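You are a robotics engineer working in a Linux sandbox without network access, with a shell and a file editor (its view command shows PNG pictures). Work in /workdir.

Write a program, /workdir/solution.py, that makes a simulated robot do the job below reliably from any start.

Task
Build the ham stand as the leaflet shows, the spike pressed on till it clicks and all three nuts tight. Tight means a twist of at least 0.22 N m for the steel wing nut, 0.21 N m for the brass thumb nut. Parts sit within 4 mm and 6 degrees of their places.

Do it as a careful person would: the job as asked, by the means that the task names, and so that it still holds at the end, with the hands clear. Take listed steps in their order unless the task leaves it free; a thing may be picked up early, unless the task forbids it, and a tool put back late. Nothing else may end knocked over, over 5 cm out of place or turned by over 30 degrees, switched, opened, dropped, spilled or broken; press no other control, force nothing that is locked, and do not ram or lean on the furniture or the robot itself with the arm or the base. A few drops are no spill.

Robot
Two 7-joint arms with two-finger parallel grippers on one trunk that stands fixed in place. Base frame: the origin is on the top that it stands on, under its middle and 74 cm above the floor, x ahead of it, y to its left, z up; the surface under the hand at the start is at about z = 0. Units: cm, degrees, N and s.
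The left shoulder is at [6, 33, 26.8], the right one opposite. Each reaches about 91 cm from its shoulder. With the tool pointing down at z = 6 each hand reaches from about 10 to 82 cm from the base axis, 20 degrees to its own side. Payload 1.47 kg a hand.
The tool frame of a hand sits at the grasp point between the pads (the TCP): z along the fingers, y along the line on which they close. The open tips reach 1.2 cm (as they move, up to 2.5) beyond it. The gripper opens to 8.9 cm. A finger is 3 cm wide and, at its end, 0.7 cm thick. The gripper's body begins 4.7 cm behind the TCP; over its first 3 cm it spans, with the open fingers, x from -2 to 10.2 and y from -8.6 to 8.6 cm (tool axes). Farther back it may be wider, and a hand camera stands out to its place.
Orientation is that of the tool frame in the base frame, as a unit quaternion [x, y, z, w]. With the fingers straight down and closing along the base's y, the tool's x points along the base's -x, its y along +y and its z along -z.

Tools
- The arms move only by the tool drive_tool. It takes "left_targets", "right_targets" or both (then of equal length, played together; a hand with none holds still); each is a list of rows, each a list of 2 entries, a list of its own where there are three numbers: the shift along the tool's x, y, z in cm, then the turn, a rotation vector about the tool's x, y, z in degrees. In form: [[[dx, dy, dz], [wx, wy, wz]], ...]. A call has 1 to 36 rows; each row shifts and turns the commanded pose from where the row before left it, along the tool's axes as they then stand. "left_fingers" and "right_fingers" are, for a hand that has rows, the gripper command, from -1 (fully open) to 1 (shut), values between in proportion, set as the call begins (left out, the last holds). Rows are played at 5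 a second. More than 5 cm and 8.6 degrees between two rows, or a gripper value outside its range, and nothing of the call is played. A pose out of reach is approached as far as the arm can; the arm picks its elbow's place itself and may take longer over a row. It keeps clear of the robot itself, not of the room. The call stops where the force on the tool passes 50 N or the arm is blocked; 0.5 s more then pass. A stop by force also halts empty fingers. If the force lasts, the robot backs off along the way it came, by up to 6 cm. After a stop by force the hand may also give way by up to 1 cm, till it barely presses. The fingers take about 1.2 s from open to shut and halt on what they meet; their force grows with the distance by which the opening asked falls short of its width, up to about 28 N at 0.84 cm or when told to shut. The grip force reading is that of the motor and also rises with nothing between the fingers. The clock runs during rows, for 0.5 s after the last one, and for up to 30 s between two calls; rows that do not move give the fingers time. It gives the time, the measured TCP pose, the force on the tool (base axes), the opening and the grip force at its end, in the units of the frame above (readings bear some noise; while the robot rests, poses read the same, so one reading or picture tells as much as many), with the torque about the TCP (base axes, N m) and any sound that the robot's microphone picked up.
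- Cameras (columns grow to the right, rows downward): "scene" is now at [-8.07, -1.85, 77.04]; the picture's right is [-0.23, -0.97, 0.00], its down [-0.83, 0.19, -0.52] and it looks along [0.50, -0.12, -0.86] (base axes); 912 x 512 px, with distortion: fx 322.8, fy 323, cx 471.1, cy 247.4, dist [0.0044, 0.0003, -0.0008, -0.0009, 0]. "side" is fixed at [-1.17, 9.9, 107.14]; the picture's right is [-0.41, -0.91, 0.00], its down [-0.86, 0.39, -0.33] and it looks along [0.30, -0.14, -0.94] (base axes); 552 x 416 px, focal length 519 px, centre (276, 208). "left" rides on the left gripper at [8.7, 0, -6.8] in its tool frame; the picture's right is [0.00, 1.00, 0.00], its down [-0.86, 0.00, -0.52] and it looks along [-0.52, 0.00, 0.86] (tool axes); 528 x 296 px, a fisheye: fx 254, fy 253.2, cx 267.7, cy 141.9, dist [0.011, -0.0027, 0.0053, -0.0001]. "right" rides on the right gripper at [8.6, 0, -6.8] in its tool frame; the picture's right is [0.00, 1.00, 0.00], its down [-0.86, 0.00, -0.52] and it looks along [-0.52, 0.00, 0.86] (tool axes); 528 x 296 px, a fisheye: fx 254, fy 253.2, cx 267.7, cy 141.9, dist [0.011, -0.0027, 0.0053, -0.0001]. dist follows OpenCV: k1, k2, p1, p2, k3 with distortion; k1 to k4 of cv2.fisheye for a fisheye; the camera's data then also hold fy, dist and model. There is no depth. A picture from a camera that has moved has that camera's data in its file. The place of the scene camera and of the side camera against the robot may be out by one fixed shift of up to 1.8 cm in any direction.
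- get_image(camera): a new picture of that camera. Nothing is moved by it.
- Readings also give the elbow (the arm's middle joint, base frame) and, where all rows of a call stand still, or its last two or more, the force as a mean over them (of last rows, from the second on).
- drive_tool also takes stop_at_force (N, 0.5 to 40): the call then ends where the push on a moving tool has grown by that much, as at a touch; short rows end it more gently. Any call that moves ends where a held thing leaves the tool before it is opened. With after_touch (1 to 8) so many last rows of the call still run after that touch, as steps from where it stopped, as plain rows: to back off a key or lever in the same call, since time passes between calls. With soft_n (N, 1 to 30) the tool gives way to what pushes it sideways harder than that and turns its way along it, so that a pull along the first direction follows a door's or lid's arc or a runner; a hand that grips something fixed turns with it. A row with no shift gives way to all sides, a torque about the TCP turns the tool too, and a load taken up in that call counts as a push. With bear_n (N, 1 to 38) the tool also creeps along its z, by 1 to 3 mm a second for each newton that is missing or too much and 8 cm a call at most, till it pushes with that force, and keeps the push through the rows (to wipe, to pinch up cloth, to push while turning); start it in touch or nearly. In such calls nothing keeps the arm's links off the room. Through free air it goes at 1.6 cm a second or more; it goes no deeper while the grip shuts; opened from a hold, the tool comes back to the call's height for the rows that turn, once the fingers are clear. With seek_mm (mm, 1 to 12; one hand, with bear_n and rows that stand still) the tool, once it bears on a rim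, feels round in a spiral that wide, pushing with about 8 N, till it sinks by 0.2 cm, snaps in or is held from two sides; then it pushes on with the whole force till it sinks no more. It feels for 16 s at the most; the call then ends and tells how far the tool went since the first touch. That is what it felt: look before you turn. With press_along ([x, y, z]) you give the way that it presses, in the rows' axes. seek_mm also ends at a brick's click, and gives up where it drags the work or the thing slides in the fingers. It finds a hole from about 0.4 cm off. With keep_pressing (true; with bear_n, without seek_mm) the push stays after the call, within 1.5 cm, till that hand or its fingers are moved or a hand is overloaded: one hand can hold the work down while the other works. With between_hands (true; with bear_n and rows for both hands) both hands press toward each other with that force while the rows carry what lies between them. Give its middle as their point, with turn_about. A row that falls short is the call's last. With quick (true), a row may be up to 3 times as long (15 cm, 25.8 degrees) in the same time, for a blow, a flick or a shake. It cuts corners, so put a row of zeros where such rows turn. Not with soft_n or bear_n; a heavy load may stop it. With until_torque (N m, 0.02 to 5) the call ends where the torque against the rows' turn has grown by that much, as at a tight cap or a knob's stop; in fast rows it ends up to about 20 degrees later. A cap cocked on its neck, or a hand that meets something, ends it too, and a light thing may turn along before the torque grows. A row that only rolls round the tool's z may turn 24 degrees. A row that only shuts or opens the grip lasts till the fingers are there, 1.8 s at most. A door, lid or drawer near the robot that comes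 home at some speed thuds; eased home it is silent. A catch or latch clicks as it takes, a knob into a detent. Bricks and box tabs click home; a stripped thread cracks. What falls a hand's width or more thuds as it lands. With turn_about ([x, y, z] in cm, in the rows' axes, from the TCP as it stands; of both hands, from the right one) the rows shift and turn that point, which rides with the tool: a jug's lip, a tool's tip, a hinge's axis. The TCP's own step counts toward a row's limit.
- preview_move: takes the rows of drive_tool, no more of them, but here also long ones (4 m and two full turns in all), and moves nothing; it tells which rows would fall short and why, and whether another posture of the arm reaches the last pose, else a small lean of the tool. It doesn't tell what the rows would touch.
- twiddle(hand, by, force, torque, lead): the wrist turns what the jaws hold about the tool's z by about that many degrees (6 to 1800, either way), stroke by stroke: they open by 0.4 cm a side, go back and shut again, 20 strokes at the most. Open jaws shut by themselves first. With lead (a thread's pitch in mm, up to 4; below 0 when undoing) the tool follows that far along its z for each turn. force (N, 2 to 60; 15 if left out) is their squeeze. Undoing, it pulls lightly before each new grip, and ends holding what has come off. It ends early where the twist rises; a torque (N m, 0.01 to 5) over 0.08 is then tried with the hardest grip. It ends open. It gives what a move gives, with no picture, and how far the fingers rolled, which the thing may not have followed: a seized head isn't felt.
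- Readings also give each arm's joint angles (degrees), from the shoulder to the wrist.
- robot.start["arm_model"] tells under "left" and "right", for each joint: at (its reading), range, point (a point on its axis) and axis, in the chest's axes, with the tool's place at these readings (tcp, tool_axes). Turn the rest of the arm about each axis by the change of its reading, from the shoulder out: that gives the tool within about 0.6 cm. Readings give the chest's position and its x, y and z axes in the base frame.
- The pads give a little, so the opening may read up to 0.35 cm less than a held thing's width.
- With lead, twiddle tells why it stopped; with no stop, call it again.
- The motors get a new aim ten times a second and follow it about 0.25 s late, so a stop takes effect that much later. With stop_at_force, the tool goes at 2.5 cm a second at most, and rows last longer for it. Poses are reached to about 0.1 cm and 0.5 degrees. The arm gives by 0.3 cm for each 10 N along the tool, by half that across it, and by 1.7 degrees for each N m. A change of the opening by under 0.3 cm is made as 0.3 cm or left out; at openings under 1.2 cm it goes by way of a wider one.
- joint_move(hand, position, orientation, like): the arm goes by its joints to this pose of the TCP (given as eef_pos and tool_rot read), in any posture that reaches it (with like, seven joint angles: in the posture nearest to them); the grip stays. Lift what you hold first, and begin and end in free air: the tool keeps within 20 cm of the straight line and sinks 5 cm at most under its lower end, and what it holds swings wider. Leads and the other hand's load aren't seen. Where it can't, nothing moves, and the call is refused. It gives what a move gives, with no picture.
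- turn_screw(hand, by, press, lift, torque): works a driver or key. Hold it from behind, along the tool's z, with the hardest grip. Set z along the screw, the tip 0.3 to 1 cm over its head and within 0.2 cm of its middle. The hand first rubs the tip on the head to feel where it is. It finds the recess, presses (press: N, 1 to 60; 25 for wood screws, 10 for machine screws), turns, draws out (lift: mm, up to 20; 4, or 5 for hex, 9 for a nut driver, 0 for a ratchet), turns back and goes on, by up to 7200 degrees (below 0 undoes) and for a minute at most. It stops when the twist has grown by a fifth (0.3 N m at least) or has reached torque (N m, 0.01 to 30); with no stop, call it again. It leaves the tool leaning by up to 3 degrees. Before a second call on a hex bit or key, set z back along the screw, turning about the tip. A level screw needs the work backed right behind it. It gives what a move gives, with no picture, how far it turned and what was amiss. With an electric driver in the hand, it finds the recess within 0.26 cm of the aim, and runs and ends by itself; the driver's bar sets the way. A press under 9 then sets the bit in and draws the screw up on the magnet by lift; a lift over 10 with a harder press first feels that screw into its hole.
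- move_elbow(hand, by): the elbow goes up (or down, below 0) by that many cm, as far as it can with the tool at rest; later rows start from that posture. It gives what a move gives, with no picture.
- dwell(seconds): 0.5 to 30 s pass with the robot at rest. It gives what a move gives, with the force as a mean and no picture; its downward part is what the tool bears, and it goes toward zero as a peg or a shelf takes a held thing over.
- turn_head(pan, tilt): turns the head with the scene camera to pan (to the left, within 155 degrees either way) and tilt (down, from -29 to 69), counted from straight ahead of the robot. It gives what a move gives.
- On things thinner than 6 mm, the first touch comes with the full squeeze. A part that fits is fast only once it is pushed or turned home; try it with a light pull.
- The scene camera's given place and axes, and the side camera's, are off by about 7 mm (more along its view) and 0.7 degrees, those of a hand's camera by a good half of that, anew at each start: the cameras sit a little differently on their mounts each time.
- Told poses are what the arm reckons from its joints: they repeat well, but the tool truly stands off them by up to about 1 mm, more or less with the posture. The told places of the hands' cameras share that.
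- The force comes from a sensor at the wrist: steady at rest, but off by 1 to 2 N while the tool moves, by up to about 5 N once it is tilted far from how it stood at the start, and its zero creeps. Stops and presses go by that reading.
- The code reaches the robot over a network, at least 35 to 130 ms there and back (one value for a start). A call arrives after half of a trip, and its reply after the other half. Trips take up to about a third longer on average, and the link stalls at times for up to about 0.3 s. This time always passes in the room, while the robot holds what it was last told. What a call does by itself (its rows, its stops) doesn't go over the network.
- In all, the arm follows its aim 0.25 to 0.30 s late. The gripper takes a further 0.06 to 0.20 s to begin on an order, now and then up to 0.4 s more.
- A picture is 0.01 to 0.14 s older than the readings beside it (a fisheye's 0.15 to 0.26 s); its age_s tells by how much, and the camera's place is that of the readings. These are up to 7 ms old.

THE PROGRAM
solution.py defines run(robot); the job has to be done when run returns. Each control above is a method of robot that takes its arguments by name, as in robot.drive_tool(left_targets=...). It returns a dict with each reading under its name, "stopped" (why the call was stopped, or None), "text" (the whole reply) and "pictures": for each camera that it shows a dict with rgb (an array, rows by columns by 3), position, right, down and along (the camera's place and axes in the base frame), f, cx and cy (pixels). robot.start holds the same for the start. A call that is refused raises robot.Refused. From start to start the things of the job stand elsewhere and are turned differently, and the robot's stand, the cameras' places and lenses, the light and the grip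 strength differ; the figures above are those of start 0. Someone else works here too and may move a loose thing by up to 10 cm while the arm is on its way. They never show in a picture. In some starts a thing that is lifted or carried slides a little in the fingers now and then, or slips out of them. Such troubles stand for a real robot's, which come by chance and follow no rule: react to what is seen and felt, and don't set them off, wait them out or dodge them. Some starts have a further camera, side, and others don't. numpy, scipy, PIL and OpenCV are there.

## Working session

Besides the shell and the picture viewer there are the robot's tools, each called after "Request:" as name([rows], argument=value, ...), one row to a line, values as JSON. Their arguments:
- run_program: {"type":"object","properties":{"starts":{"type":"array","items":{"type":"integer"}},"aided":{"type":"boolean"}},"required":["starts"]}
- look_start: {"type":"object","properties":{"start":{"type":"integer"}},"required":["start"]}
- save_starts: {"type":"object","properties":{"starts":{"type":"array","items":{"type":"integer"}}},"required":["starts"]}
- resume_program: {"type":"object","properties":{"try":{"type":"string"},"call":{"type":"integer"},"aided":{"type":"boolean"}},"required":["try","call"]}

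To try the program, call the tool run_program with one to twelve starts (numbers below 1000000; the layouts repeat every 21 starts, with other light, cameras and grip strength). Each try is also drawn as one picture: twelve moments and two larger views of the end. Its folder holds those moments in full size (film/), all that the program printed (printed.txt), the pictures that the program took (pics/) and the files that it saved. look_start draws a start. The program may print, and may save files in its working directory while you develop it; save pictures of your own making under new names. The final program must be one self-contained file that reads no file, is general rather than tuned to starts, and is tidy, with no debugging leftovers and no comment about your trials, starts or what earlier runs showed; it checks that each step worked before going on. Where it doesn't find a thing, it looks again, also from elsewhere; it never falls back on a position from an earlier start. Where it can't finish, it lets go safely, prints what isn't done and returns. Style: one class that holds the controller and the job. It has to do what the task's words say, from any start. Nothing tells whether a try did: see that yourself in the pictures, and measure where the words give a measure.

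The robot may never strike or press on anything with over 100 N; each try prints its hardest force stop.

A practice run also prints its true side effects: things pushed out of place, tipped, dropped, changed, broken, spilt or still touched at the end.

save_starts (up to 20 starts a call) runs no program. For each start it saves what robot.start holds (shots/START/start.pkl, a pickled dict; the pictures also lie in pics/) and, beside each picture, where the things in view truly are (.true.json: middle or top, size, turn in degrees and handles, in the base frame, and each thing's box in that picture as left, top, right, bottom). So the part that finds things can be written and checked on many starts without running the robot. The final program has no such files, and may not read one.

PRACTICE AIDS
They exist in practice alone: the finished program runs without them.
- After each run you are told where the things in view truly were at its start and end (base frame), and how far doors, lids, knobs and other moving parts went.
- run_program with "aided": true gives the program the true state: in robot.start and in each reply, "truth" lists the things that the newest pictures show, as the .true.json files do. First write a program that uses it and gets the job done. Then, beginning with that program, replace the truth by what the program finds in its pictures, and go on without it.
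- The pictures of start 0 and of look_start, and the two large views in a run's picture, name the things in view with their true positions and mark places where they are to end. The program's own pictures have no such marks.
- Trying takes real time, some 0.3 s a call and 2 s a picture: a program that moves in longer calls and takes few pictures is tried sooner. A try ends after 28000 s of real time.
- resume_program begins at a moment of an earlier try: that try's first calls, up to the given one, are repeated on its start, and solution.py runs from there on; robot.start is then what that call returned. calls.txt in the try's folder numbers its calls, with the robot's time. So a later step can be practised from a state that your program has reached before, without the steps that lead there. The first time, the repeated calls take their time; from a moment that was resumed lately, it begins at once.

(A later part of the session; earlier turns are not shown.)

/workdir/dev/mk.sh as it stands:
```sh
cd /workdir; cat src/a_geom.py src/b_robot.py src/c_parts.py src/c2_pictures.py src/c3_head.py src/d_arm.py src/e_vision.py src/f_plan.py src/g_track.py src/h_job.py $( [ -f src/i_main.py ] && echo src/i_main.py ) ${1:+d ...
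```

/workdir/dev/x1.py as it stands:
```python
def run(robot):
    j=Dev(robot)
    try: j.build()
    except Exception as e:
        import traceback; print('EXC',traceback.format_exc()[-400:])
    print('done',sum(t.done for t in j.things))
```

```bash
cd /workdir; cat src/g_track.py src/h_job.py; cat dev/ov.py; nproc; free -g
```

```text
    # ------------------------------------------------------------- keeping track

    def note(self, thing, at):
        """Notes where a thing is; what sits on it goes along."""
        thing.pose = at
        for other in self.things:
            if other.host is thing:
                self.note(other, at @ other.seat)

    def lose(self, thing, why):
        """Marks a thing as one to look for, and breaks off what is being done."""
        thing.sure = False
        if thing.kind is not UPRIGHT or not thing.done:
            thing.host = None
        raise RuntimeError(f"the {thing.kind.name} {why}")

    def confirm(self, thing, view, spread):
        """Fits a thing to a picture near its noted pose; tells whether it is there."""
        if thing.kind.round and abs(thing.pose[2, 2]) > 0.9:
            spread = (*spread[:5], 0.1)
        at, edges = self.fit(thing, thing.pose, [view], spread, (8, 6, 4, 3, 2, 1.5))
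        self.debug("confirm", thing.kind.name, f"{edges:.2f}", np.array(self.likeness(thing, at, view)), (at - thing.pose)[:3, 3], turn_between(thing.pose, at))  # DBG
        if edges < (0.25 if thing.kind is SPIKE else 0.42):
            return False
        self.note(thing, at)
        return True

    def regauge(self, thing):
        """Measures how a held thing sits between the fingers, also where it has slid or swung."""
        hand = thing.hand
        view = self.look(hand)
        if self.width(hand) < 0.15 or self.readings[hand + "_grip_force"] < 8:
            thing.pose = pose(view.tool[:3, 3] * (1, 1, 0)) @ thing.kind.rests[0]
            thing.hand = None
            self.lose(thing, "has left the fingers")
        axes, pad = view.tool[:3, :3], shift(z=fingertip(self.width(hand)) - 0.7)
        at, edges = self.fit(thing, view.tool @ thing.grip, [view], HELD, (6, 4, 3, 2, 1.5), axes)
        down = unit(axes.T @ -Z * (1, 0, 1))
        best = edges + 0.08
        for slide in np.arange(0, 2.2, 0.3) if edges < 0.85 else ():
            for swing in (0, 6, -6, 13, -13, 22, -22, 33, -33, 46, -46, 60, -60):
                moved = pose(slide * down) @ pad @ turn(Y, swing) @ inverse(pad) @ thing.grip
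                trial, found = self.fit(thing, view.tool @ moved, [view], HELD, (6, 3, 1.5), axes)
                if found - abs(swing) / 600 > best:
                    at, edges, best = trial, found, found - abs(swing) / 600
        self.debug("held", thing.kind.name, f"{edges:.2f}", np.array(self.likeness(thing, at, view)), (inverse(view.tool) @ at - thing.grip)[:3, 3], thing.grip[:3, :3] @ turn_between(thing.grip, inverse(view.tool) @ at))  # DBG
        thing.sure = edges > 0.4
        if thing.sure:
            thing.grip = inverse(view.tool) @ at
        return view

    def views_from(self, hand, tools, most):
        """Pictures from up to so many of the tool poses, of those that the hand can well reach."""
        if not self.load(hand) and self.width(hand) < OPEN - 0.5:
            self.set_opening(hand, OPEN)
        joints, costs = self.postures(hand, np.array(tools)[:, None])
        chosen = [k for k in np.flatnonzero(costs < 4)
                  if self.gaps(hand, joints[k, None])[3:].min() > BERTH][:most]
        views, postures = [], list(joints[chosen])
        while postures:
            postures.sort(key=lambda posture: np.abs(posture - self.joints(hand)).sum())
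            try:
                self.travel(hand, postures.pop(0))
            except RuntimeError:
                continue
            views.append(self.look(hand))
        return views

    def overview(self, hand, height):
        """Pictures of the table all round an arm, from above everything on it."""
        foot = self.arms[hand].shoulder * (1, 1, 0)
        tools = [pose(foot) @ turn(Z, heading) @ shift(reach, 0, height) @ turn(Z, 180)
                 @ turn(Y, EYE_TILT + lean) @ DOWN @ pose(-EYE)
                 for heading, reach, lean in ((-62, 34, -12), (-22, 58, 0), (0, 34, -12),
                                              (22, 58, 0), (62, 34, -12))]
        return self.views_from(hand, tools, len(tools))

    def nearest_hands(self, place):
        return sorted(HANDS, key=lambda hand: np.linalg.norm(self.arms[hand].shoulder - place)
                      + 25 * bool(self.load(hand)))

    def calibrate(self, hand, earlier):
        """Finds how the camera sits on its hand, from pictures of the board from all round."""
        board = self.board
        near = carry(inverse(board.pose), self.arms[hand].shoulder[None])[0, 0]
        target = carry(board.pose, np.array([[np.clip(near / 3, -10, 10), 0, BOARD_TOP]]))[0]
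        tools = [viewpoint(target, heading + 30 * k, lean, distance)
                 for k, (lean, distance) in enumerate([(10, 29), (31, 27), (45, 33), (25, 38)])
                 for heading in (0, 120, 240)]
        views = self.views_from(hand, tools, 6) + earlier
        spread, trials = (0.08, 0.08, 0.01, 0.05, 0.05, 0.2), []
        starts = [board.pose]
        if not self.calibrated:
            spread, starts = (1, 1, 0.01, 0.05, 0.05, 2), [board.pose, board.pose @ turn(Z, 180)]
        for at in starts:
            self.mounts[hand] = np.eye(4)
            for windows in ((14, 10, 7, 5, 3), (3, 2, 2, 1.5)):
                at, edges = self.fit(board, at, views, spread, windows, mount=True)
            trials.append((edges, at, self.mounts[hand]))
        self.debug("calibrated", hand, len(views), [round(trial[0], 2) for trial in trials])  # DBG
        edges, at, self.mounts[hand] = max(trials, key=lambda trial: trial[0])
        if edges < 0.7:
            self.mounts[hand] = np.eye(4)
            self.lose(board, "is not where it seemed to be")
        if not self.calibrated:
            self.note(board, at)
        self.calibrated.add(hand)
        for view in views:
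            view.shades.clear()
        return views

    def identify(self, things, views, least, area=TABLE_AREA, fallen=False):
        """Shares out what the pictures show among things; with this merit a sighting is sure."""
        kinds = {thing.kind.name: thing for thing in things}
        found = [(merit, name, at) for name, thing in kinds.items() for merit, at in
                 self.sightings(thing, views, thing.kind.rests[:None if fallen else 1], area)]
        things, placed = list(things), self.known(None)
        for merit, name, at in sorted(found, key=lambda sighting: -sighting[0]):
            thing = next((thing for thing in things if thing.kind.name == name), None)
            if thing and self.room(thing.shape, at[None], placed, 0)[0] > -0.25:
                self.debug("found", name, f"{merit:.2f}", at[:3, 3], at[2, 2].round(1))  # DBG
                things = [other for other in things if other is not thing]
                placed.append(thing)
                self.note(thing, at)
                thing.sure = merit > least

    def inspect(self, thing):
        """Looks closely for a thing round the place where it is thought to be."""
        place = carry(thing.pose, thing.shape.middle[None])[0]
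        distance, views = 23 + 1.3 * thing.shape.radius, []
        for hand in self.nearest_hands(place):
            tools = [viewpoint(place, heading + 60 * k, lean, distance + farther)
                     for k, (lean, farther) in enumerate([(35, 0), (20, 0), (20, 8), (35, 16)])
                     for heading in (0, 120, 240)]
            views += self.views_from(hand, tools, 3 - len(views)) if len(views) < 2 else []
        if views:
            self.identify([thing], views, 0.55, (place[:2] - 15, place[:2] + 15), True)

    def missing(self):
        return [thing for thing in self.things if not (thing.sure or thing.hand)]

    def survey(self):
        """Finds the table and what is on it, and learns on the way how the cameras sit."""
        for hand in HANDS:
            self.lift(hand, max(40 - self.tool(hand)[2, 3], 0), 3.0)
        views = {hand: self.overview(hand, 46) for hand in HANDS}
        self.find_table(sum(views.values(), []))
        for kind in (BOARD, LEAFLET, UPRIGHT):
            self.identify([thing for thing in self.missing() if thing.kind is kind],
                          sum(views.values(), []), 0.3)
        if self.board.pose is None:
            raise RuntimeError("the board is not to be seen")
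        for hand in self.nearest_hands(self.board.pose[:3, 3]):
            views[hand] = self.calibrate(hand, views[hand])
        for steel in (False, True):
            self.identify([thing for thing in self.missing()
                           if (thing.kind.colour == "steel") == steel], sum(views.values(), []), 0.55)

    def search(self):
        """Finds again whatever is missing: near its last place, else anywhere on the table."""
        for height in (None, 40, 46):
            if height and self.missing():
                views = [view for hand in HANDS for view in self.overview(hand, height)]
                self.identify(self.missing(), views, 0.7, fallen=True)
            for thing in self.missing():
                if thing.pose is not None:
                    self.inspect(thing)

    # ------------------------------------------------------------------ handling

    def take(self, thing):
        """Grips and lifts a thing, looking on the way down whether it is still there."""
        plan, hand = thing.plan, thing.plan.hand
        self.set_opening(hand, plan.width + GAPE)
        self.approach(hand, plan.start, plan.pick)
        thing.pose = plan.pick @ inverse(plan.tool)
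        for back, step in ((3, 2.0), (0, 0.5)):
            if not self.confirm(thing, self.look(hand), RESTING):
                self.lose(thing, "is no longer where it was")
            tool = thing.pose @ plan.tool @ shift(z=-back)
            if self.move(hand, tool, step, stop_at_force=6):
                self.barred.append((hand, tool))
                self.lose(thing, "could not be reached: the fingers met something")
        self.set_opening(hand, plan.width - 0.3 if thing.kind is CUP else 0)
        self.debug("gripped", self.width(hand), plan.width, self.readings[hand + "_grip_force"], self.force(hand))  # DBG
        if abs(self.width(hand) - plan.width) > 0.4 or self.readings[hand + "_grip_force"] < 8:
            self.lose(thing, "is not between the fingers as it should be")
        thing.hand, thing.grip = hand, inverse(plan.tool)
        self.lift(hand, LIFT)
        self.regauge(thing)

    def held_pose(self, thing):
        return self.tool(thing.hand) @ thing.grip

    def bring(self, thing, goal, step=0.5):
        """Moves a held thing to a pose; a turn too fine for the arm is left out."""
        at = self.held_pose(thing)
        if gap_between(at, goal)[1] < FINEST_TURN:
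            goal = pose(goal[:3, 3], at[:3, :3])
        return self.move(thing.hand, goal @ inverse(thing.grip), step, stop_at_force=8)

    def release(self, thing):
        hand = thing.hand
        thing.pose, thing.hand = self.held_pose(thing), None
        self.set_opening(hand, thing.plan.width + GAPE)
        self.move(hand, self.tool(hand) @ shift(z=-HOVER), 1.5)

    def stage(self, thing):
        """Sets a held thing down on the table."""
        plan, hand = thing.plan, thing.hand
        self.approach(hand, plan.end, plan.goal @ plan.tool)
        self.regauge(thing)
        if thing.sure:
            self.bring(thing, shift(z=0.7) @ plan.goal, 1.0)
        self.lift(hand, -1.2 if thing.sure else -LIFT - 1, 0.1, stop_at_force=2)
        self.debug("set down", self.height(thing.shape, self.held_pose(thing)))  # DBG
        self.release(thing)
        if plan.goal[2, 2] > 0.8:
            heading = np.degrees(np.arctan2(-thing.pose[0, 1], thing.pose[1, 1]))
            thing.pose = pose(thing.pose[:3, 3] * (1, 1, 0)) @ turn(Z, heading)
        thing.sure = self.confirm(thing, self.look(hand), RESTING)

    def check_host(self, host, view):
        if not self.confirm(host, view, STANDING if host is self.board else SEATED):
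            self.lose(self.board, "is no longer where it was")

    def aim(self, thing, host, seat):
        """Brings a held thing just over the place where it enters its seat."""
        for gap in (1.0, 0.6):
            self.check_host(host, self.regauge(thing))
            if not thing.sure or gap_between(thing.grip, inverse(thing.plan.tool))[1] > 6:
                raise RuntimeError(f"the {thing.kind.name} has shifted in the fingers")
            self.bring(thing, shift(z=thing.kind.entry + gap) @ host.pose @ seat)
        self.bring(thing, shift(z=thing.kind.entry + 0.3) @ host.pose @ seat)

    def sink(self, thing, seat, force):
        """Lowers a held thing till it bears with this force, giving way to what guides it."""
        hand = thing.hand
        for _ in range(4):
            before = self.held_pose(thing)[2, 3]
            rows = int(np.clip(10 + 3.2 * (before - seat[2, 3]), 10, 36))
            self.drive(hand, [STILL] * rows, bear_n=force, soft_n=2,
                       press_along=(-self.tool(hand)[2, :3]).tolist())
            now = self.held_pose(thing)[2, 3]
            if now < seat[2, 3] + 0.12 or now > before - 0.1:
                return

    def insert(self, thing, host):
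        """Puts a held thing into its seat, a nut onto its thread; if it sticks, aims a bit aside."""
        plan, hand, kind = thing.plan, thing.hand, thing.kind
        seat = inverse(host.pose) @ plan.goal
        self.approach(hand, plan.end, plan.goal @ plan.tool)
        if kind.pitch:
            seat = seat @ turn(Z, 90)
            self.drive(hand, [[[0, 0, 0], [0, 0, -22.5]]] * 4)
        for k, radius in enumerate((0, 0, 0.1, 0.1, 0.1, 0.18, 0.18, 0.18)):
            self.aim(thing, host, seat @ turn(Z, 130 * k) @ shift(radius) @ turn(Z, -130 * k))
            self.debug("aimed", self.off(thing, host, seat))  # DBG
            if kind.pitch:
                self.lift(hand, -1.0, 0.08, stop_at_force=3)
            else:
                self.sink(thing, host.pose @ seat, 5 if k == 0 else 8)
            self.debug("sunk", self.off(thing, host, seat))  # DBG
            self.check_host(host, self.regauge(thing))
            self.debug("seen", self.off(thing, host, seat))  # DBG
            x, y, z = (inverse(host.pose @ seat) @ self.held_pose(thing))[:3, 3]
            if thing.sure and np.hypot(x, y) < 0.3 and z < (
                    kind.entry - 0.03 if kind.pitch else 0.45 if kind is SPIKE else 0.25):
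                thing.host, thing.seat = host, seat
                return
            self.lift(hand, kind.entry + 1.5 - z)
        thing.sure = False
        raise RuntimeError(f"the {kind.name} does not go onto its seat")

    def press(self, spike):
        """Pushes on the spike's tip with the shut fingers until it clicks."""
        plan, hand = spike.plan, spike.plan.hand
        self.set_opening(hand, 0)
        over = shift(z=3.2 + 0.8) @ spike.pose @ pose(axes=plan.tool[:3, :3]) @ shift(z=-fingertip(0))
        self.move(hand, over, 1.0, stop_at_force=6)
        self.check_host(spike.host, self.look(hand))
        over[:2, 3] = spike.pose[:2, 3]
        self.move(hand, over)
        if not self.lift(hand, -1.1, 0.1, stop_at_force=3):
            self.lose(spike, "is not on its stud")
        for force in (12, 12, 12, 38):
            if not self.clicked:
                self.lift(hand, -1.6 * force / 38 - 0.3, 0.06, stop_at_force=force)
                self.debug("press", (self.tool(hand) @ shift(z=fingertip(0)) - spike.pose)[:3, 3], self.force(hand), self.clicked)  # DBG
        self.lift(hand, LIFT)
        if not self.clicked:
            raise RuntimeError("the spike has not clicked")

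    def screw(self, nut):
        """Runs a nut down in half turns, letting go between them, until it is tight."""
        plan, hand, host = nut.plan, nut.plan.hand, nut.host
        start = inverse(host.pose) @ self.tool(hand)
        nut.pose, nut.hand = self.held_pose(nut), None
        gap = (nut.pose - host.pose @ nut.seat)[2, 3]
        for stroke in range(34):
            local = inverse(self.tool(hand)) @ nut.pose
            if stroke and gap > 0.3:
                stopped = self.drive(hand, [[[0, 0, 0], [0, 0, 22.5]]] * 8, until_torque=TWIST)
            else:
                stopped = self.drive(hand, [[[0, 0, 0], (-6 * local[:3, 2]).tolist()]] * 30,
                                     until_torque=TWIST, turn_about=local[:3, 3].tolist())
            self.debug("stroke", stroke, round(gap, 2), stopped, self.readings[hand + "_wrist_torque"], self.force(hand), self.width(hand))  # DBG
            if stopped:
                self.rest()  # DBG
                self.debug("  rest", self.readings[hand + "_wrist_torque"], turn_between(host.pose @ start, self.tool(hand)))  # DBG
                for twist in (0.3, 0.3, 0.4):  # DBG
                    stopped = self.drive(hand, [[[0, 0, 0], [0, 0, 1.5]]] * 20, until_torque=twist)  # DBG
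                    self.debug("  again", stopped, self.readings[hand + "_wrist_torque"], turn_between(host.pose @ start, self.tool(hand)))  # DBG
                self.set_opening(hand, SWEEP)
                self.lift(hand, HOVER)
                return
            self.set_opening(hand, SWEEP)
            self.drive(hand, [[[0, 0, 0], [0, 0, -22.5]]] * 8)
            view = self.look(hand)
            self.check_host(host, view)
            gap -= nut.kind.pitch / 2
            nut.pose = shift(z=gap) @ host.pose @ nut.seat
            if not self.confirm(nut, view, (0.03, 0.03, 0.1, 0.2, 0.2, 10)):
                self.lose(nut, "has come off its thread")
            gap = (nut.pose - host.pose @ nut.seat)[2, 3]
            self.move(hand, shift(z=gap) @ host.pose @ nut.seat @ shift(z=plan.tool[2, 3])
                      @ pose(axes=(inverse(nut.seat) @ start)[:3, :3]))
            self.set_opening(hand, 0)
        raise RuntimeError(f"the {nut.kind.name} does not get tight")

    def recover(self):
        """Draws the hands out into free air: a loaded one upwards, an empty one along its fingers."""
        for hand in HANDS:
            load = self.load(hand)
            if not load:
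                self.set_opening(hand, self.width(hand) + GAPE)
            for _ in range(4):
                if self.gaps(hand, self.joints(hand)[None])[3:].min() < BERTH:
                    tool = self.tool(hand)
                    self.move(hand, shift(z=3) @ tool if load else tool @ shift(z=-3), 1.0)
            if load:
                self.regauge(load)

    # ------------------------------------------------------------------- the job

    def choose(self, kind, seat):
        """The part to go on with: one that is in hand or half mounted, else the nearest."""
        parts = [thing for thing in self.things if thing.kind is kind and not thing.done
                 and (thing.sure or thing.hand)]
        if not parts:
            raise RuntimeError(f"no {kind.name} is to be seen")
        return min(parts, key=lambda thing: (not (thing.hand or thing.host), thing.pose[2, 2] < 0.9,
                                             np.linalg.norm((thing.pose - seat)[:3, 3])))

    def advance(self, kind, host_kind, seat):
        """Does what a step of the leaflet needs next; tells whether the step is then done."""
        self.search()
        host = next(thing for thing in self.things if thing.kind is host_kind)
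        thing = self.choose(kind, host.pose @ seat)
        standing = thing.sure and (thing.hand or thing.pose[2, 2] > 0.9)
        seating = self.plan_seating(thing, host.pose @ seat) if standing else None
        plan = seating or self.plan_staging(thing, host.pose @ seat)
        if not plan:
            self.barred.clear()
            raise RuntimeError(f"no hand can move the {kind.name}")
        thing.plan = plan
        self.debug("plan", kind.name, plan.hand, bool(seating), round(plan.cost, 1), plan.width, plan.goal[:3, 3])  # DBG
        if not thing.hand:
            self.take(thing)
        if not seating:
            self.stage(thing)
            return False
        self.clicked = False
        self.insert(thing, host)
        self.checkpoint(f"in{sum(t.done for t in self.things)}")  # DBG
        if kind.pitch:
            self.screw(thing)
        else:
            self.release(thing)
        self.note(thing, host.pose @ thing.seat)
        if kind is SPIKE:
            self.press(thing)
        elif not self.confirm(thing, self.look(plan.hand), SEATED):
            self.debug("NOT CONFIRMED")  # DBG
        thing.done = True
        return True

    def persist(self, action, *arguments):
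        """Repeats an action until it tells that it is done, setting things right after setbacks."""
        for _ in range(10):
            try:
                if action(*arguments):
                    return
            except RuntimeError as setback:
                print(f"Setback: {setback}.")
                self.debug("SETBACK", setback)  # DBG
                try:
                    self.recover()
                except RuntimeError as loss:
                    print(f"Setback: {loss}.")
        raise RuntimeError("too many setbacks")

    def build(self):
        self.survey()
        self.report()  # DBG
        for number, step in enumerate(STEPS):
            self.persist(self.advance, *step)
            self.checkpoint(f"done{number}")  # DBG
# ov.py out cols scale crop(y0,y1,x0,x1 in the turned picture)|- draw(0/1) run n1 n2 ...
from off import *
def load(d,n):
    p,rd,st=pickle.load(open(f'{d}/v{int(n):04d}.pkl','rb'))
    j=offline('/workdir/runs/006_start0')
    for t,x in zip(j.things,st['things']):
        vars(t).update({k:v for k,v in x.items() if k not in('kind','shape')}); t.host=None if x['host'] is None else j.things[x['host']]
    j.mounts,j.calibrated,j.table,j.arms=st['mounts'],st['calibrated'],st['table'],st['arms']
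    j.robot.p=p; j.readings.update(rd); j.settled=True
    return j,j.look(min(HANDS,key=lambda h:np.linalg.norm(np.array(rd[h+'_eef_pos'])-p['position'])))
def draw(j,v,sc,things=None,on=True):
    im=cv2.resize(np.ascontiguousarray(v.lens['rgb'][...,::-1]),None,fx=sc,fy=sc,interpolation=cv2.INTER_CUBIC)
    for t in (things or j.things) if on else ():
        if t.pose is None: continue
        at=j.tool(t.hand)@t.grip if t.hand else t.pose
        c=j.open_edges(v,t,at)
        for u in j.project(v,carry(at,t.shape.points[c])) if len(c) else (): cv2.circle(im,tuple(((u+.5)*sc-.5).round().astype(int)),0 if sc<2.5 else 1,(0,0,255) if t.hand else (0,255,0),-1)
    return np.ascontiguousarray(im[::-1,::-1])
def sheet(ims,cols,out):
    while len(ims)%cols: ims.append(np.zeros_like(ims[0]))
    cv2.imwrite(out,np.vstack([np.hstack(ims[i:i+cols]) for i in range(0,len(ims),cols)]))
if __name__=='__main__':
    out,cols,sc,crop,on,d=sys.argv[1:7]; sc=float(sc); ims=[]
    d=glob.glob(f'/workdir/runs/{d}*')[0]
    for n in sys.argv[7:]:
        j,v=load(d,n); im=draw(j,v,sc,on=on=='1')
        if crop!='-': y0,y1,x0,x1=[int(a*sc) for a in eval(crop)]; im=np.ascontiguousarray(im[y0:y1,x0:x1])
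        cv2.putText(im,n,(5,20),0,0.6,(0,255,255),2); ims.append(im)
    sheet(ims,int(cols),'/workdir/tmp/'+out)
2
               total        used        free      shared  buff/cache   available
Mem:               3           0           3           0           0           3
Swap:              0           0           0
```

```bash
cd /workdir; bash dev/mk.sh x1.py; wc -l solution.py; ls runs | tail -5
```

```text
1697 solution.py
021_start18
021_start2
021_start7
021_start9
022_start7
```

Request:
run_program(starts=[0,1,2,3,4,5], aided=true)

```text
start 0: the program ran to its end; ended at 380 s after 284 calls; force stops 0; side effects: none; picture: runs/023_start0/film.png
truly, at the start (base frame, cm): ham stand board middle [27.6, -13.5, 2.2], turned -93.0 degrees; wooden upright middle [42.4, -47.9, 12.2], turned 22.0 degrees; dark brace middle [32.4, -40.3, 4.6], turned -115.0 degrees; steel spacer middle [43.2, -10.1, 2.2], turned -20.0 degrees; dark brace middle [26.6, -50.1, 4.6], turned -101.0 degrees; steel spacer middle [46.7, -19.5, 2.2], turned -93.0 degrees; hoof saddle middle [45.3, 12.4, 1.5], turned -90.0 degrees; clamp bar middle [49.0, 20.0, 0.8], turned 59.0 degrees; red drip cup middle [28.4, 39.4, 1.7], turned 144.0 degrees; black cradle middle [28.5, 15.1, 2.3], turned 90.0 degrees; steel wing nut middle [20.8, -39.6, 0.9], turned -94.0 degrees; steel wing nut middle [11.7, -24.1, 0.9], turned -103.0 degrees; brass thumb nut middle [17.1, 17.1, 0.9], turned -95.0 degrees; blunt spike middle [45.5, -3.5, 0.8], turned 79.0 degrees; leaflet middle [61.8, -14.9, 13.3], turned -98.0 degrees
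truly, at the end (base frame, cm): ham stand board middle [27.6, -13.5, 2.2], turned -93.0 degrees; wooden upright middle [42.4, -47.9, 12.2], turned 22.0 degrees; dark brace middle [32.4, -40.3, 4.6], turned -115.0 degrees; steel spacer middle [42.4, -10.2, 2.2], turned -21.0 degrees; dark brace middle [26.6, -50.1, 4.6], turned -101.0 degrees; steel spacer middle [42.5, -20.0, 2.2], turned -139.0 degrees; hoof saddle middle [45.3, 12.4, 1.5], turned -90.0 degrees; clamp bar middle [49.0, 20.0, 0.8], turned 59.0 degrees; red drip cup middle [28.4, 39.4, 1.7], turned 144.0 degrees; black cradle middle [28.2, -0.1, 5.4], turned -92.0 degrees; steel wing nut middle [20.8, -39.6, 0.9], turned -94.0 degrees; steel wing nut middle [11.7, -24.1, 0.9], turned -103.0 degrees; brass thumb nut middle [17.1, 17.1, 0.9], turned -95.0 degrees; blunt spike middle [38.8, -1.4, 0.8], turned 160.0 degrees; leaflet middle [64.9, -29.3, 13.3], turned -106.0 degrees
survey: leaflet 12.2 34, spike? 13.7 18, spacer? 7.6 5, spacer? 10.7 11, wing nut? 38.4 180, wing nut? 40.5 5
Setback: the spike is no longer where it was.
Setback: no hand can move the spike.
Setback: no hand can move the spike.
Setback: no hand can move the spike.
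Setback: no hand can move the spike.
Setback: no hand can move the spike.
Setback: no hand can move the spike.
Setback: no hand can move the spike.
Setback: no hand can move the spike.
Setback: no hand can move the spike.
EXC Traceback (most recent call last):
  File "solution.py", line 1694, in run
    try: j.build()
         ~~~~~~~^^
  File "solution.py", line 1633, in build
    self.persist(self.advance, *step)
    ~~~~~~~~~~~~^^^^^^^^^^^^^^^^^^^^^
  File "solution.py", line 1627, in persist
    raise RuntimeError("too many setbacks")
RuntimeError: too many setbacks

done 1

start 1: the program ran to its end; ended at 2580 s after 1880 calls; force stops 2, the hardest at 90 N; side effects: none; picture: runs/023_start1/film.png
truly, at the start (base frame, cm): ham stand board middle [21.9, 6.4, 2.2], turned -93.0 degrees; wooden upright middle [41.0, -18.8, 12.2], turned -38.0 degrees; dark brace middle [25.5, -24.5, 4.6], turned -90.0 degrees; steel spacer middle [28.6, -35.7, 2.2], turned 158.0 degrees; dark brace middle [35.0, -28.8, 4.6], turned -78.0 degrees; steel spacer middle [29.6, -29.3, 2.2], turned -171.0 degrees; hoof saddle middle [40.1, 16.5, 1.5], turned -26.0 degrees; clamp bar middle [42.1, 35.3, 0.8], turned 22.0 degrees; red drip cup middle [34.4, 50.9, 1.7], turned -74.0 degrees; black cradle middle [20.7, 44.2, 2.3], turned -100.0 degrees; steel wing nut middle [26.1, -49.2, 0.9], turned -139.0 degrees; steel wing nut middle [10.1, -23.6, 0.9], turned 81.0 degrees; brass thumb nut middle [54.2, 39.7, 0.9], turned 20.0 degrees; blunt spike middle [54.0, 52.4, 0.8], turned 152.0 degrees; leaflet middle [59.8, 14.2, 13.3], turned -92.0 degrees
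truly, at the end (base frame, cm): ham stand board middle [19.9, 6.2, 2.2], turned -88.0 degrees; wooden upright middle [14.2, -44.0, 2.2], turned -117.0 degrees; dark brace middle [20.1, -26.8, 0.8], turned -66.0 degrees; steel spacer middle [27.5, -41.3, 0.8], turned -35.0 degrees; dark brace middle [19.4, -37.1, 0.9], turned -81.0 degrees; steel spacer middle [20.0, -32.3, 0.8], turned 73.0 degrees; hoof saddle middle [29.5, -1.4, 1.5], turned 1.0 degrees; clamp bar middle [39.2, 35.1, 0.8], turned -43.0 degrees; red drip cup middle [34.4, 50.9, 1.7], turned -74.0 degrees; black cradle middle [35.7, -2.0, 4.0], turned 170.0 degrees; steel wing nut middle [26.1, -49.2, 0.9], turned -139.0 degrees; steel wing nut middle [10.1, -23.6, 0.9], turned 81.0 degrees; brass thumb nut middle [54.2, 39.7, 0.9], turned 20.0 degrees; blunt spike middle [54.0, 52.4, 0.8], turned 152.0 degrees; leaflet middle [54.3, -10.8, 2.0], turned -7.0 degrees
survey: leaflet 12.2 54, spike 21.0 102, spacer? 40.2 11, spacer? 36.4 7, wing nut? 66.2 35, wing nut? 82.1 82
Setback: the board is no longer where it was.
Setback: no cradle is to be seen.
Setback: no cradle is to be seen.
Setback: no cradle is to be seen.
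Setback: no cradle is to be seen.
Setback: no cradle is to be seen.
Setback: no cradle is to be seen.
Setback: no cradle is to be seen.
Setback: no cradle is to be seen.
EXC Traceback (most recent call last):
  File "solution.py", line 1694, in run
    try: j.build()
         ~~~~~~~^^
  File "solution.py", line 1633, in build
    self.persist(self.advance, *step)
    ~~~~~~~~~~~~^^^^^^^^^^^^^^^^^^^^^
  File "solution.py", line 1627, in persist
    raise RuntimeError("too many setbacks")
RuntimeError: too many setbacks

done 0

start 2: the program ran to its end; ended at 2839 s after 2011 calls; force stops 1, the hardest at 50 N; side effects: ham bar is still touched; picture: runs/023_start2/film.png
truly, at the start (base frame, cm): ham stand board middle [25.9, -24.9, 2.2], turned -91.0 degrees; wooden upright middle [47.3, -54.7, 12.2], turned -37.0 degrees; dark brace middle [36.4, -51.2, 4.6], turned -121.0 degrees; steel spacer middle [41.3, -42.8, 2.2], turned 67.0 degrees; dark brace middle [35.3, -66.2, 4.6], turned -63.0 degrees; steel spacer middle [42.8, -67.4, 2.2], turned -20.0 degrees; hoof saddle middle [43.4, -4.8, 1.5], turned -17.0 degrees; clamp bar middle [42.2, 20.5, 0.8], turned 7.0 degrees; red drip cup middle [57.0, 22.5, 1.7], turned 72.0 degrees; black cradle middle [29.6, 7.5, 2.3], turned 163.0 degrees; steel wing nut middle [28.6, -54.7, 0.9], turned -82.0 degrees; steel wing nut middle [17.8, -58.2, 0.9], turned -86.0 degrees; brass thumb nut middle [13.9, 20.6, 0.9], turned 60.0 degrees; blunt spike middle [13.3, -5.9, 0.8], turned -57.0 degrees; leaflet middle [64.5, -23.0, 13.3], turned -96.0 degrees
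truly, at the end (base frame, cm): ham stand board middle [25.8, -24.8, 2.2], turned -90.0 degrees; wooden upright middle [25.8, -37.3, 13.4], turned -90.0 degrees; dark brace middle [25.8, -33.0, 6.1], turned 90.0 degrees; steel spacer middle [21.5, -37.3, 21.5], turned 120.0 degrees; dark brace middle [25.7, -41.6, 6.1], turned -90.0 degrees; steel spacer middle [30.1, -37.3, 21.5], turned 172.0 degrees; hoof saddle middle [25.9, -37.2, 19.6], turned -91.0 degrees; clamp bar middle [25.9, -37.3, 31.1], turned -90.0 degrees; red drip cup middle [25.9, -23.8, 2.8], turned 90.0 degrees; black cradle middle [25.9, -11.5, 5.4], turned -91.0 degrees; steel wing nut middle [28.6, -54.7, 0.9], turned -82.0 degrees; steel wing nut middle [17.8, -58.2, 0.9], turned -86.0 degrees; brass thumb nut middle [25.9, -15.6, 4.4], turned -134.0 degrees; blunt spike middle [26.0, -8.3, 5.1], turned -28.0 degrees
Setback: the spike has not clicked.
Setback: the spike has not clicked.
Setback: the spike has not clicked.
Setback: the spike has not clicked.
Setback: the spike has not clicked.
Setback: the spike has not clicked.
Setback: the spike has not clicked.
Setback: the spacer does not go onto its seat.
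Setback: the spacer does not go onto its seat.
Setback: the board is no longer where it was.
Setback: the board is no longer where it was.
Setback: the board is no longer where it was.
Setback: the board is no longer where it was.
Setback: the board is no longer where it was.
Setback: the board is no longer where it was.
Setback: the board is no longer where it was.
Setback: the board is no longer where it was.
Setback: the board is no longer where it was.
Setback: the board is no longer where it was.
EXC Traceback (most recent call last):
  File "solution.py", line 1694, in run
    try: j.build()
         ~~~~~~~^^
  File "solution.py", line 1633, in build
    self.persist(self.advance, *step)
    ~~~~~~~~~~~~^^^^^^^^^^^^^^^^^^^^^
  File "solution.py", line 1627, in persist
    raise RuntimeError("too many setbacks")
RuntimeError: too many setbacks

done 10

start 3: the program ran to its end; ended at 568 s after 418 calls; force stops 0; side effects: none; picture: runs/023_start3/film.png
truly, at the start (base frame, cm): ham stand board middle [21.3, 0.9, 2.2], turned -84.0 degrees; wooden upright middle [43.9, -30.3, 12.2], turned 30.0 degrees; dark brace middle [38.0, -16.6, 4.6], turned -74.0 degrees; steel spacer middle [10.5, -23.5, 2.2], turned 101.0 degrees; dark brace middle [34.1, -25.4, 4.6], turned -59.0 degrees; steel spacer middle [21.3, -26.0, 2.2], turned 64.0 degrees; hoof saddle middle [38.2, 3.2, 1.5], turned -156.0 degrees; clamp bar middle [42.8, 28.1, 0.8], turned -90.0 degrees; red drip cup middle [13.6, 47.9, 1.7], turned -90.0 degrees; black cradle middle [25.8, 34.4, 2.3], turned 94.0 degrees; steel wing nut middle [15.6, -36.7, 0.9], turned -148.0 degrees; steel wing nut middle [23.8, -50.2, 0.9], turned -8.0 degrees; brass thumb nut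 middle [25.8, 47.2, 0.9], turned -61.0 degrees; blunt spike middle [39.8, 41.0, 0.8], turned 31.0 degrees; leaflet middle [55.6, 3.4, 13.3], turned -95.0 degrees
truly, at the end (base frame, cm): ham stand board middle [21.3, 0.9, 2.2], turned -84.0 degrees; wooden upright middle [43.9, -30.3, 12.2], turned 30.0 degrees; dark brace middle [38.0, -16.6, 4.6], turned -74.0 degrees; steel spacer middle [10.5, -23.5, 2.2], turned 101.0 degrees; dark brace middle [34.1, -25.4, 4.6], turned -59.0 degrees; steel spacer middle [21.3, -26.0, 2.2], turned 64.0 degrees; hoof saddle middle [38.2, 3.2, 1.5], turned -156.0 degrees; clamp bar middle [42.8, 28.1, 0.8], turned -90.0 degrees; red drip cup middle [13.6, 47.9, 1.7], turned -90.0 degrees; black cradle middle [20.0, 14.3, 5.4], turned -84.0 degrees; steel wing nut middle [15.6, -36.7, 0.9], turned -148.0 degrees; steel wing nut middle [23.8, -50.2, 0.9], turned -8.0 degrees; brass thumb nut middle [25.8, 47.2, 0.9], turned -61.0 degrees; blunt spike middle [41.5, 48.0, 0.7], turned -120.0 degrees; leaflet middle [54.4, 3.2, 13.3], turned -98.0 degrees
survey: leaflet 0.5 180
Setback: the spike has left the fingers.
Setback: no spike is to be seen.
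Setback: no hand can move the spike.
Setback: no hand can move the spike.
Setback: no hand can move the spike.
Setback: no hand can move the spike.
EXC Traceback (most recent call last):
  File "solution.py", line 1694, in run
    try: j.build()
         ~~~~~~~^^
  File "solution.py", line 1633, in build
    self.persist(self.advance, *step)
    ~~~~~~~~~~~~^^^^^^^^^^^^^^^^^^^^^
  File "solution.py", line 1627, in persist
    raise RuntimeError("too many setbacks")
RuntimeError: too many setbacks

done 1

start 4: the program ran to its end; ended at 1725 s after 1299 calls; force stops 0; side effects: none; picture: runs/023_start4/film.png
truly, at the start (base frame, cm): ham stand board middle [26.0, 1.4, 2.2], turned -90.0 degrees; wooden upright middle [43.5, -28.7, 12.2], turned -5.0 degrees; dark brace middle [28.5, -31.0, 4.6], turned -129.0 degrees; steel spacer middle [48.2, -20.3, 2.2], turned -51.0 degrees; dark brace middle [31.6, -38.6, 4.6], turned -108.0 degrees; steel spacer middle [40.1, 1.1, 2.2], turned -3.0 degrees; hoof saddle middle [44.0, 11.6, 1.5], turned 11.0 degrees; clamp bar middle [44.5, 46.5, 0.8], turned -57.0 degrees; red drip cup middle [49.4, 28.4, 1.7], turned -169.0 degrees; black cradle middle [32.8, 32.0, 2.3], turned 95.0 degrees; steel wing nut middle [40.2, -10.0, 0.9], turned -148.0 degrees; steel wing nut middle [14.4, 1.9, 0.9], turned 59.0 degrees; brass thumb nut middle [16.1, 25.7, 0.9], turned 1.0 degrees; blunt spike middle [28.8, 45.7, 0.8], turned -130.0 degrees; leaflet middle [63.4, -3.1, 13.3], turned -88.0 degrees
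truly, at the end (base frame, cm): ham stand board middle [26.0, 1.3, 2.2], turned -90.0 degrees; wooden upright middle [26.1, -11.1, 13.4], turned 90.0 degrees; dark brace middle [26.0, -6.9, 6.1], turned 91.0 degrees; steel spacer middle [48.2, -20.3, 2.2], turned -51.0 degrees; dark brace middle [42.7, -39.2, 2.8], turned -135.0 degrees; steel spacer middle [40.1, 1.1, 2.2], turned -3.0 degrees; hoof saddle middle [44.0, 11.6, 1.5], turned 11.0 degrees; clamp bar middle [44.5, 46.5, 0.8], turned -57.0 degrees; red drip cup middle [26.0, 2.4, 2.8], turned 90.0 degrees; black cradle middle [25.9, 14.7, 5.4], turned -89.0 degrees; steel wing nut middle [40.2, -10.0, 0.9], turned -148.0 degrees; steel wing nut middle [14.4, 1.9, 0.9], turned 59.0 degrees; brass thumb nut middle [26.0, 10.5, 4.4], turned 127.0 degrees; blunt spike middle [25.9, 17.8, 5.1], turned 18.0 degrees; leaflet middle [63.4, -3.1, 13.3], turned -88.0 degrees
survey: brace? 0.3 180
Setback: the brace has shifted in the fingers.
Setback: the brace has shifted in the fingers.
Setback: no brace is to be seen.
Setback: no brace is to be seen.
Setback: no brace is to be seen.
Setback: no brace is to be seen.
Setback: no brace is to be seen.
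Setback: no brace is to be seen.
Setback: no brace is to be seen.
Setback: no brace is to be seen.
EXC Traceback (most recent call last):
  File "solution.py", line 1694, in run
    try: j.build()
         ~~~~~~~^^
  File "solution.py", line 1633, in build
    self.persist(self.advance, *step)
    ~~~~~~~~~~~~^^^^^^^^^^^^^^^^^^^^^
  File "solution.py", line 1627, in persist
    raise RuntimeError("too many setbacks")
RuntimeError: too many setbacks

done 6

start 5: the program ran to its end; ended at 1443 s after 1163 calls; force stops 0; side effects: none; picture: runs/023_start5/film.png
truly, at the start (base frame, cm): ham stand board middle [26.6, -10.2, 2.2], turned -90.0 degrees; wooden upright middle [39.6, -44.3, 12.2], turned -6.0 degrees; dark brace middle [25.9, -40.5, 4.6], turned -100.0 degrees; steel spacer middle [39.1, -54.5, 2.2], turned -110.0 degrees; dark brace middle [34.5, -43.1, 4.6], turned -108.0 degrees; steel spacer middle [15.0, -11.2, 2.2], turned -150.0 degrees; hoof saddle middle [47.7, 12.5, 1.5], turned -88.0 degrees; clamp bar middle [41.5, 31.4, 0.8], turned 71.0 degrees; red drip cup middle [32.1, 41.3, 1.7], turned 95.0 degrees; black cradle middle [17.4, 21.1, 2.3], turned -170.0 degrees; steel wing nut middle [39.5, -20.1, 0.9], turned 31.0 degrees; steel wing nut middle [11.5, -49.6, 0.9], turned 163.0 degrees; brass thumb nut middle [22.0, 38.0, 0.9], turned 154.0 degrees; blunt spike middle [42.5, 22.4, 0.8], turned 103.0 degrees; leaflet middle [55.3, -15.1, 13.3], turned -93.0 degrees
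truly, at the end (base frame, cm): ham stand board middle [26.6, -10.2, 2.2], turned -90.0 degrees; wooden upright middle [39.6, -44.3, 12.2], turned -6.0 degrees; dark brace middle [25.9, -40.5, 4.6], turned -100.0 degrees; steel spacer middle [39.1, -54.5, 2.2], turned -110.0 degrees; dark brace middle [34.5, -43.1, 4.6], turned -108.0 degrees; steel spacer middle [15.0, -11.2, 2.2], turned -150.0 degrees; hoof saddle middle [47.7, 12.5, 1.5], turned -88.0 degrees; clamp bar middle [41.5, 31.4, 0.8], turned 71.0 degrees; red drip cup middle [32.1, 41.3, 1.7], turned 95.0 degrees; black cradle middle [26.4, 3.1, 5.4], turned -89.0 degrees; steel wing nut middle [39.5, -20.1, 0.9], turned 31.0 degrees; brass thumb nut middle [25.8, -7.5, 2.0], turned 138.0 degrees; blunt spike middle [26.5, 6.3, 5.1], turned 69.0 degrees; leaflet middle [55.3, -15.1, 13.3], turned -93.0 degrees
Setback: the spike has left the fingers.
Setback: the left arm was stopped: stopped (left hand): the held thing left the tool; the commanded pose is now the measured one.
Setback: the spike has left the fingers.
Setback: the brass thumb nut has left the fingers.
Setback: no brass thumb nut is to be seen.
Setback: no brass thumb nut is to be seen.
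Setback: no brass thumb nut is to be seen.
Setback: no brass thumb nut is to be seen.
Setback: no brass thumb nut is to be seen.
Setback: no brass thumb nut is to be seen.
Setback: no brass thumb nut is to be seen.
Setback: no brass thumb nut is to be seen.
EXC Traceback (most recent call last):
  File "solution.py", line 1694, in run
    try: j.build()
         ~~~~~~~^^
  File "solution.py", line 1633, in build
    self.persist(self.advance, *step)
    ~~~~~~~~~~~~^^^^^^^^^^^^^^^^^^^^^
  File "solution.py", line 1627, in persist
    raise RuntimeError("too many setbacks")
RuntimeError: too many setbacks

done 2
```

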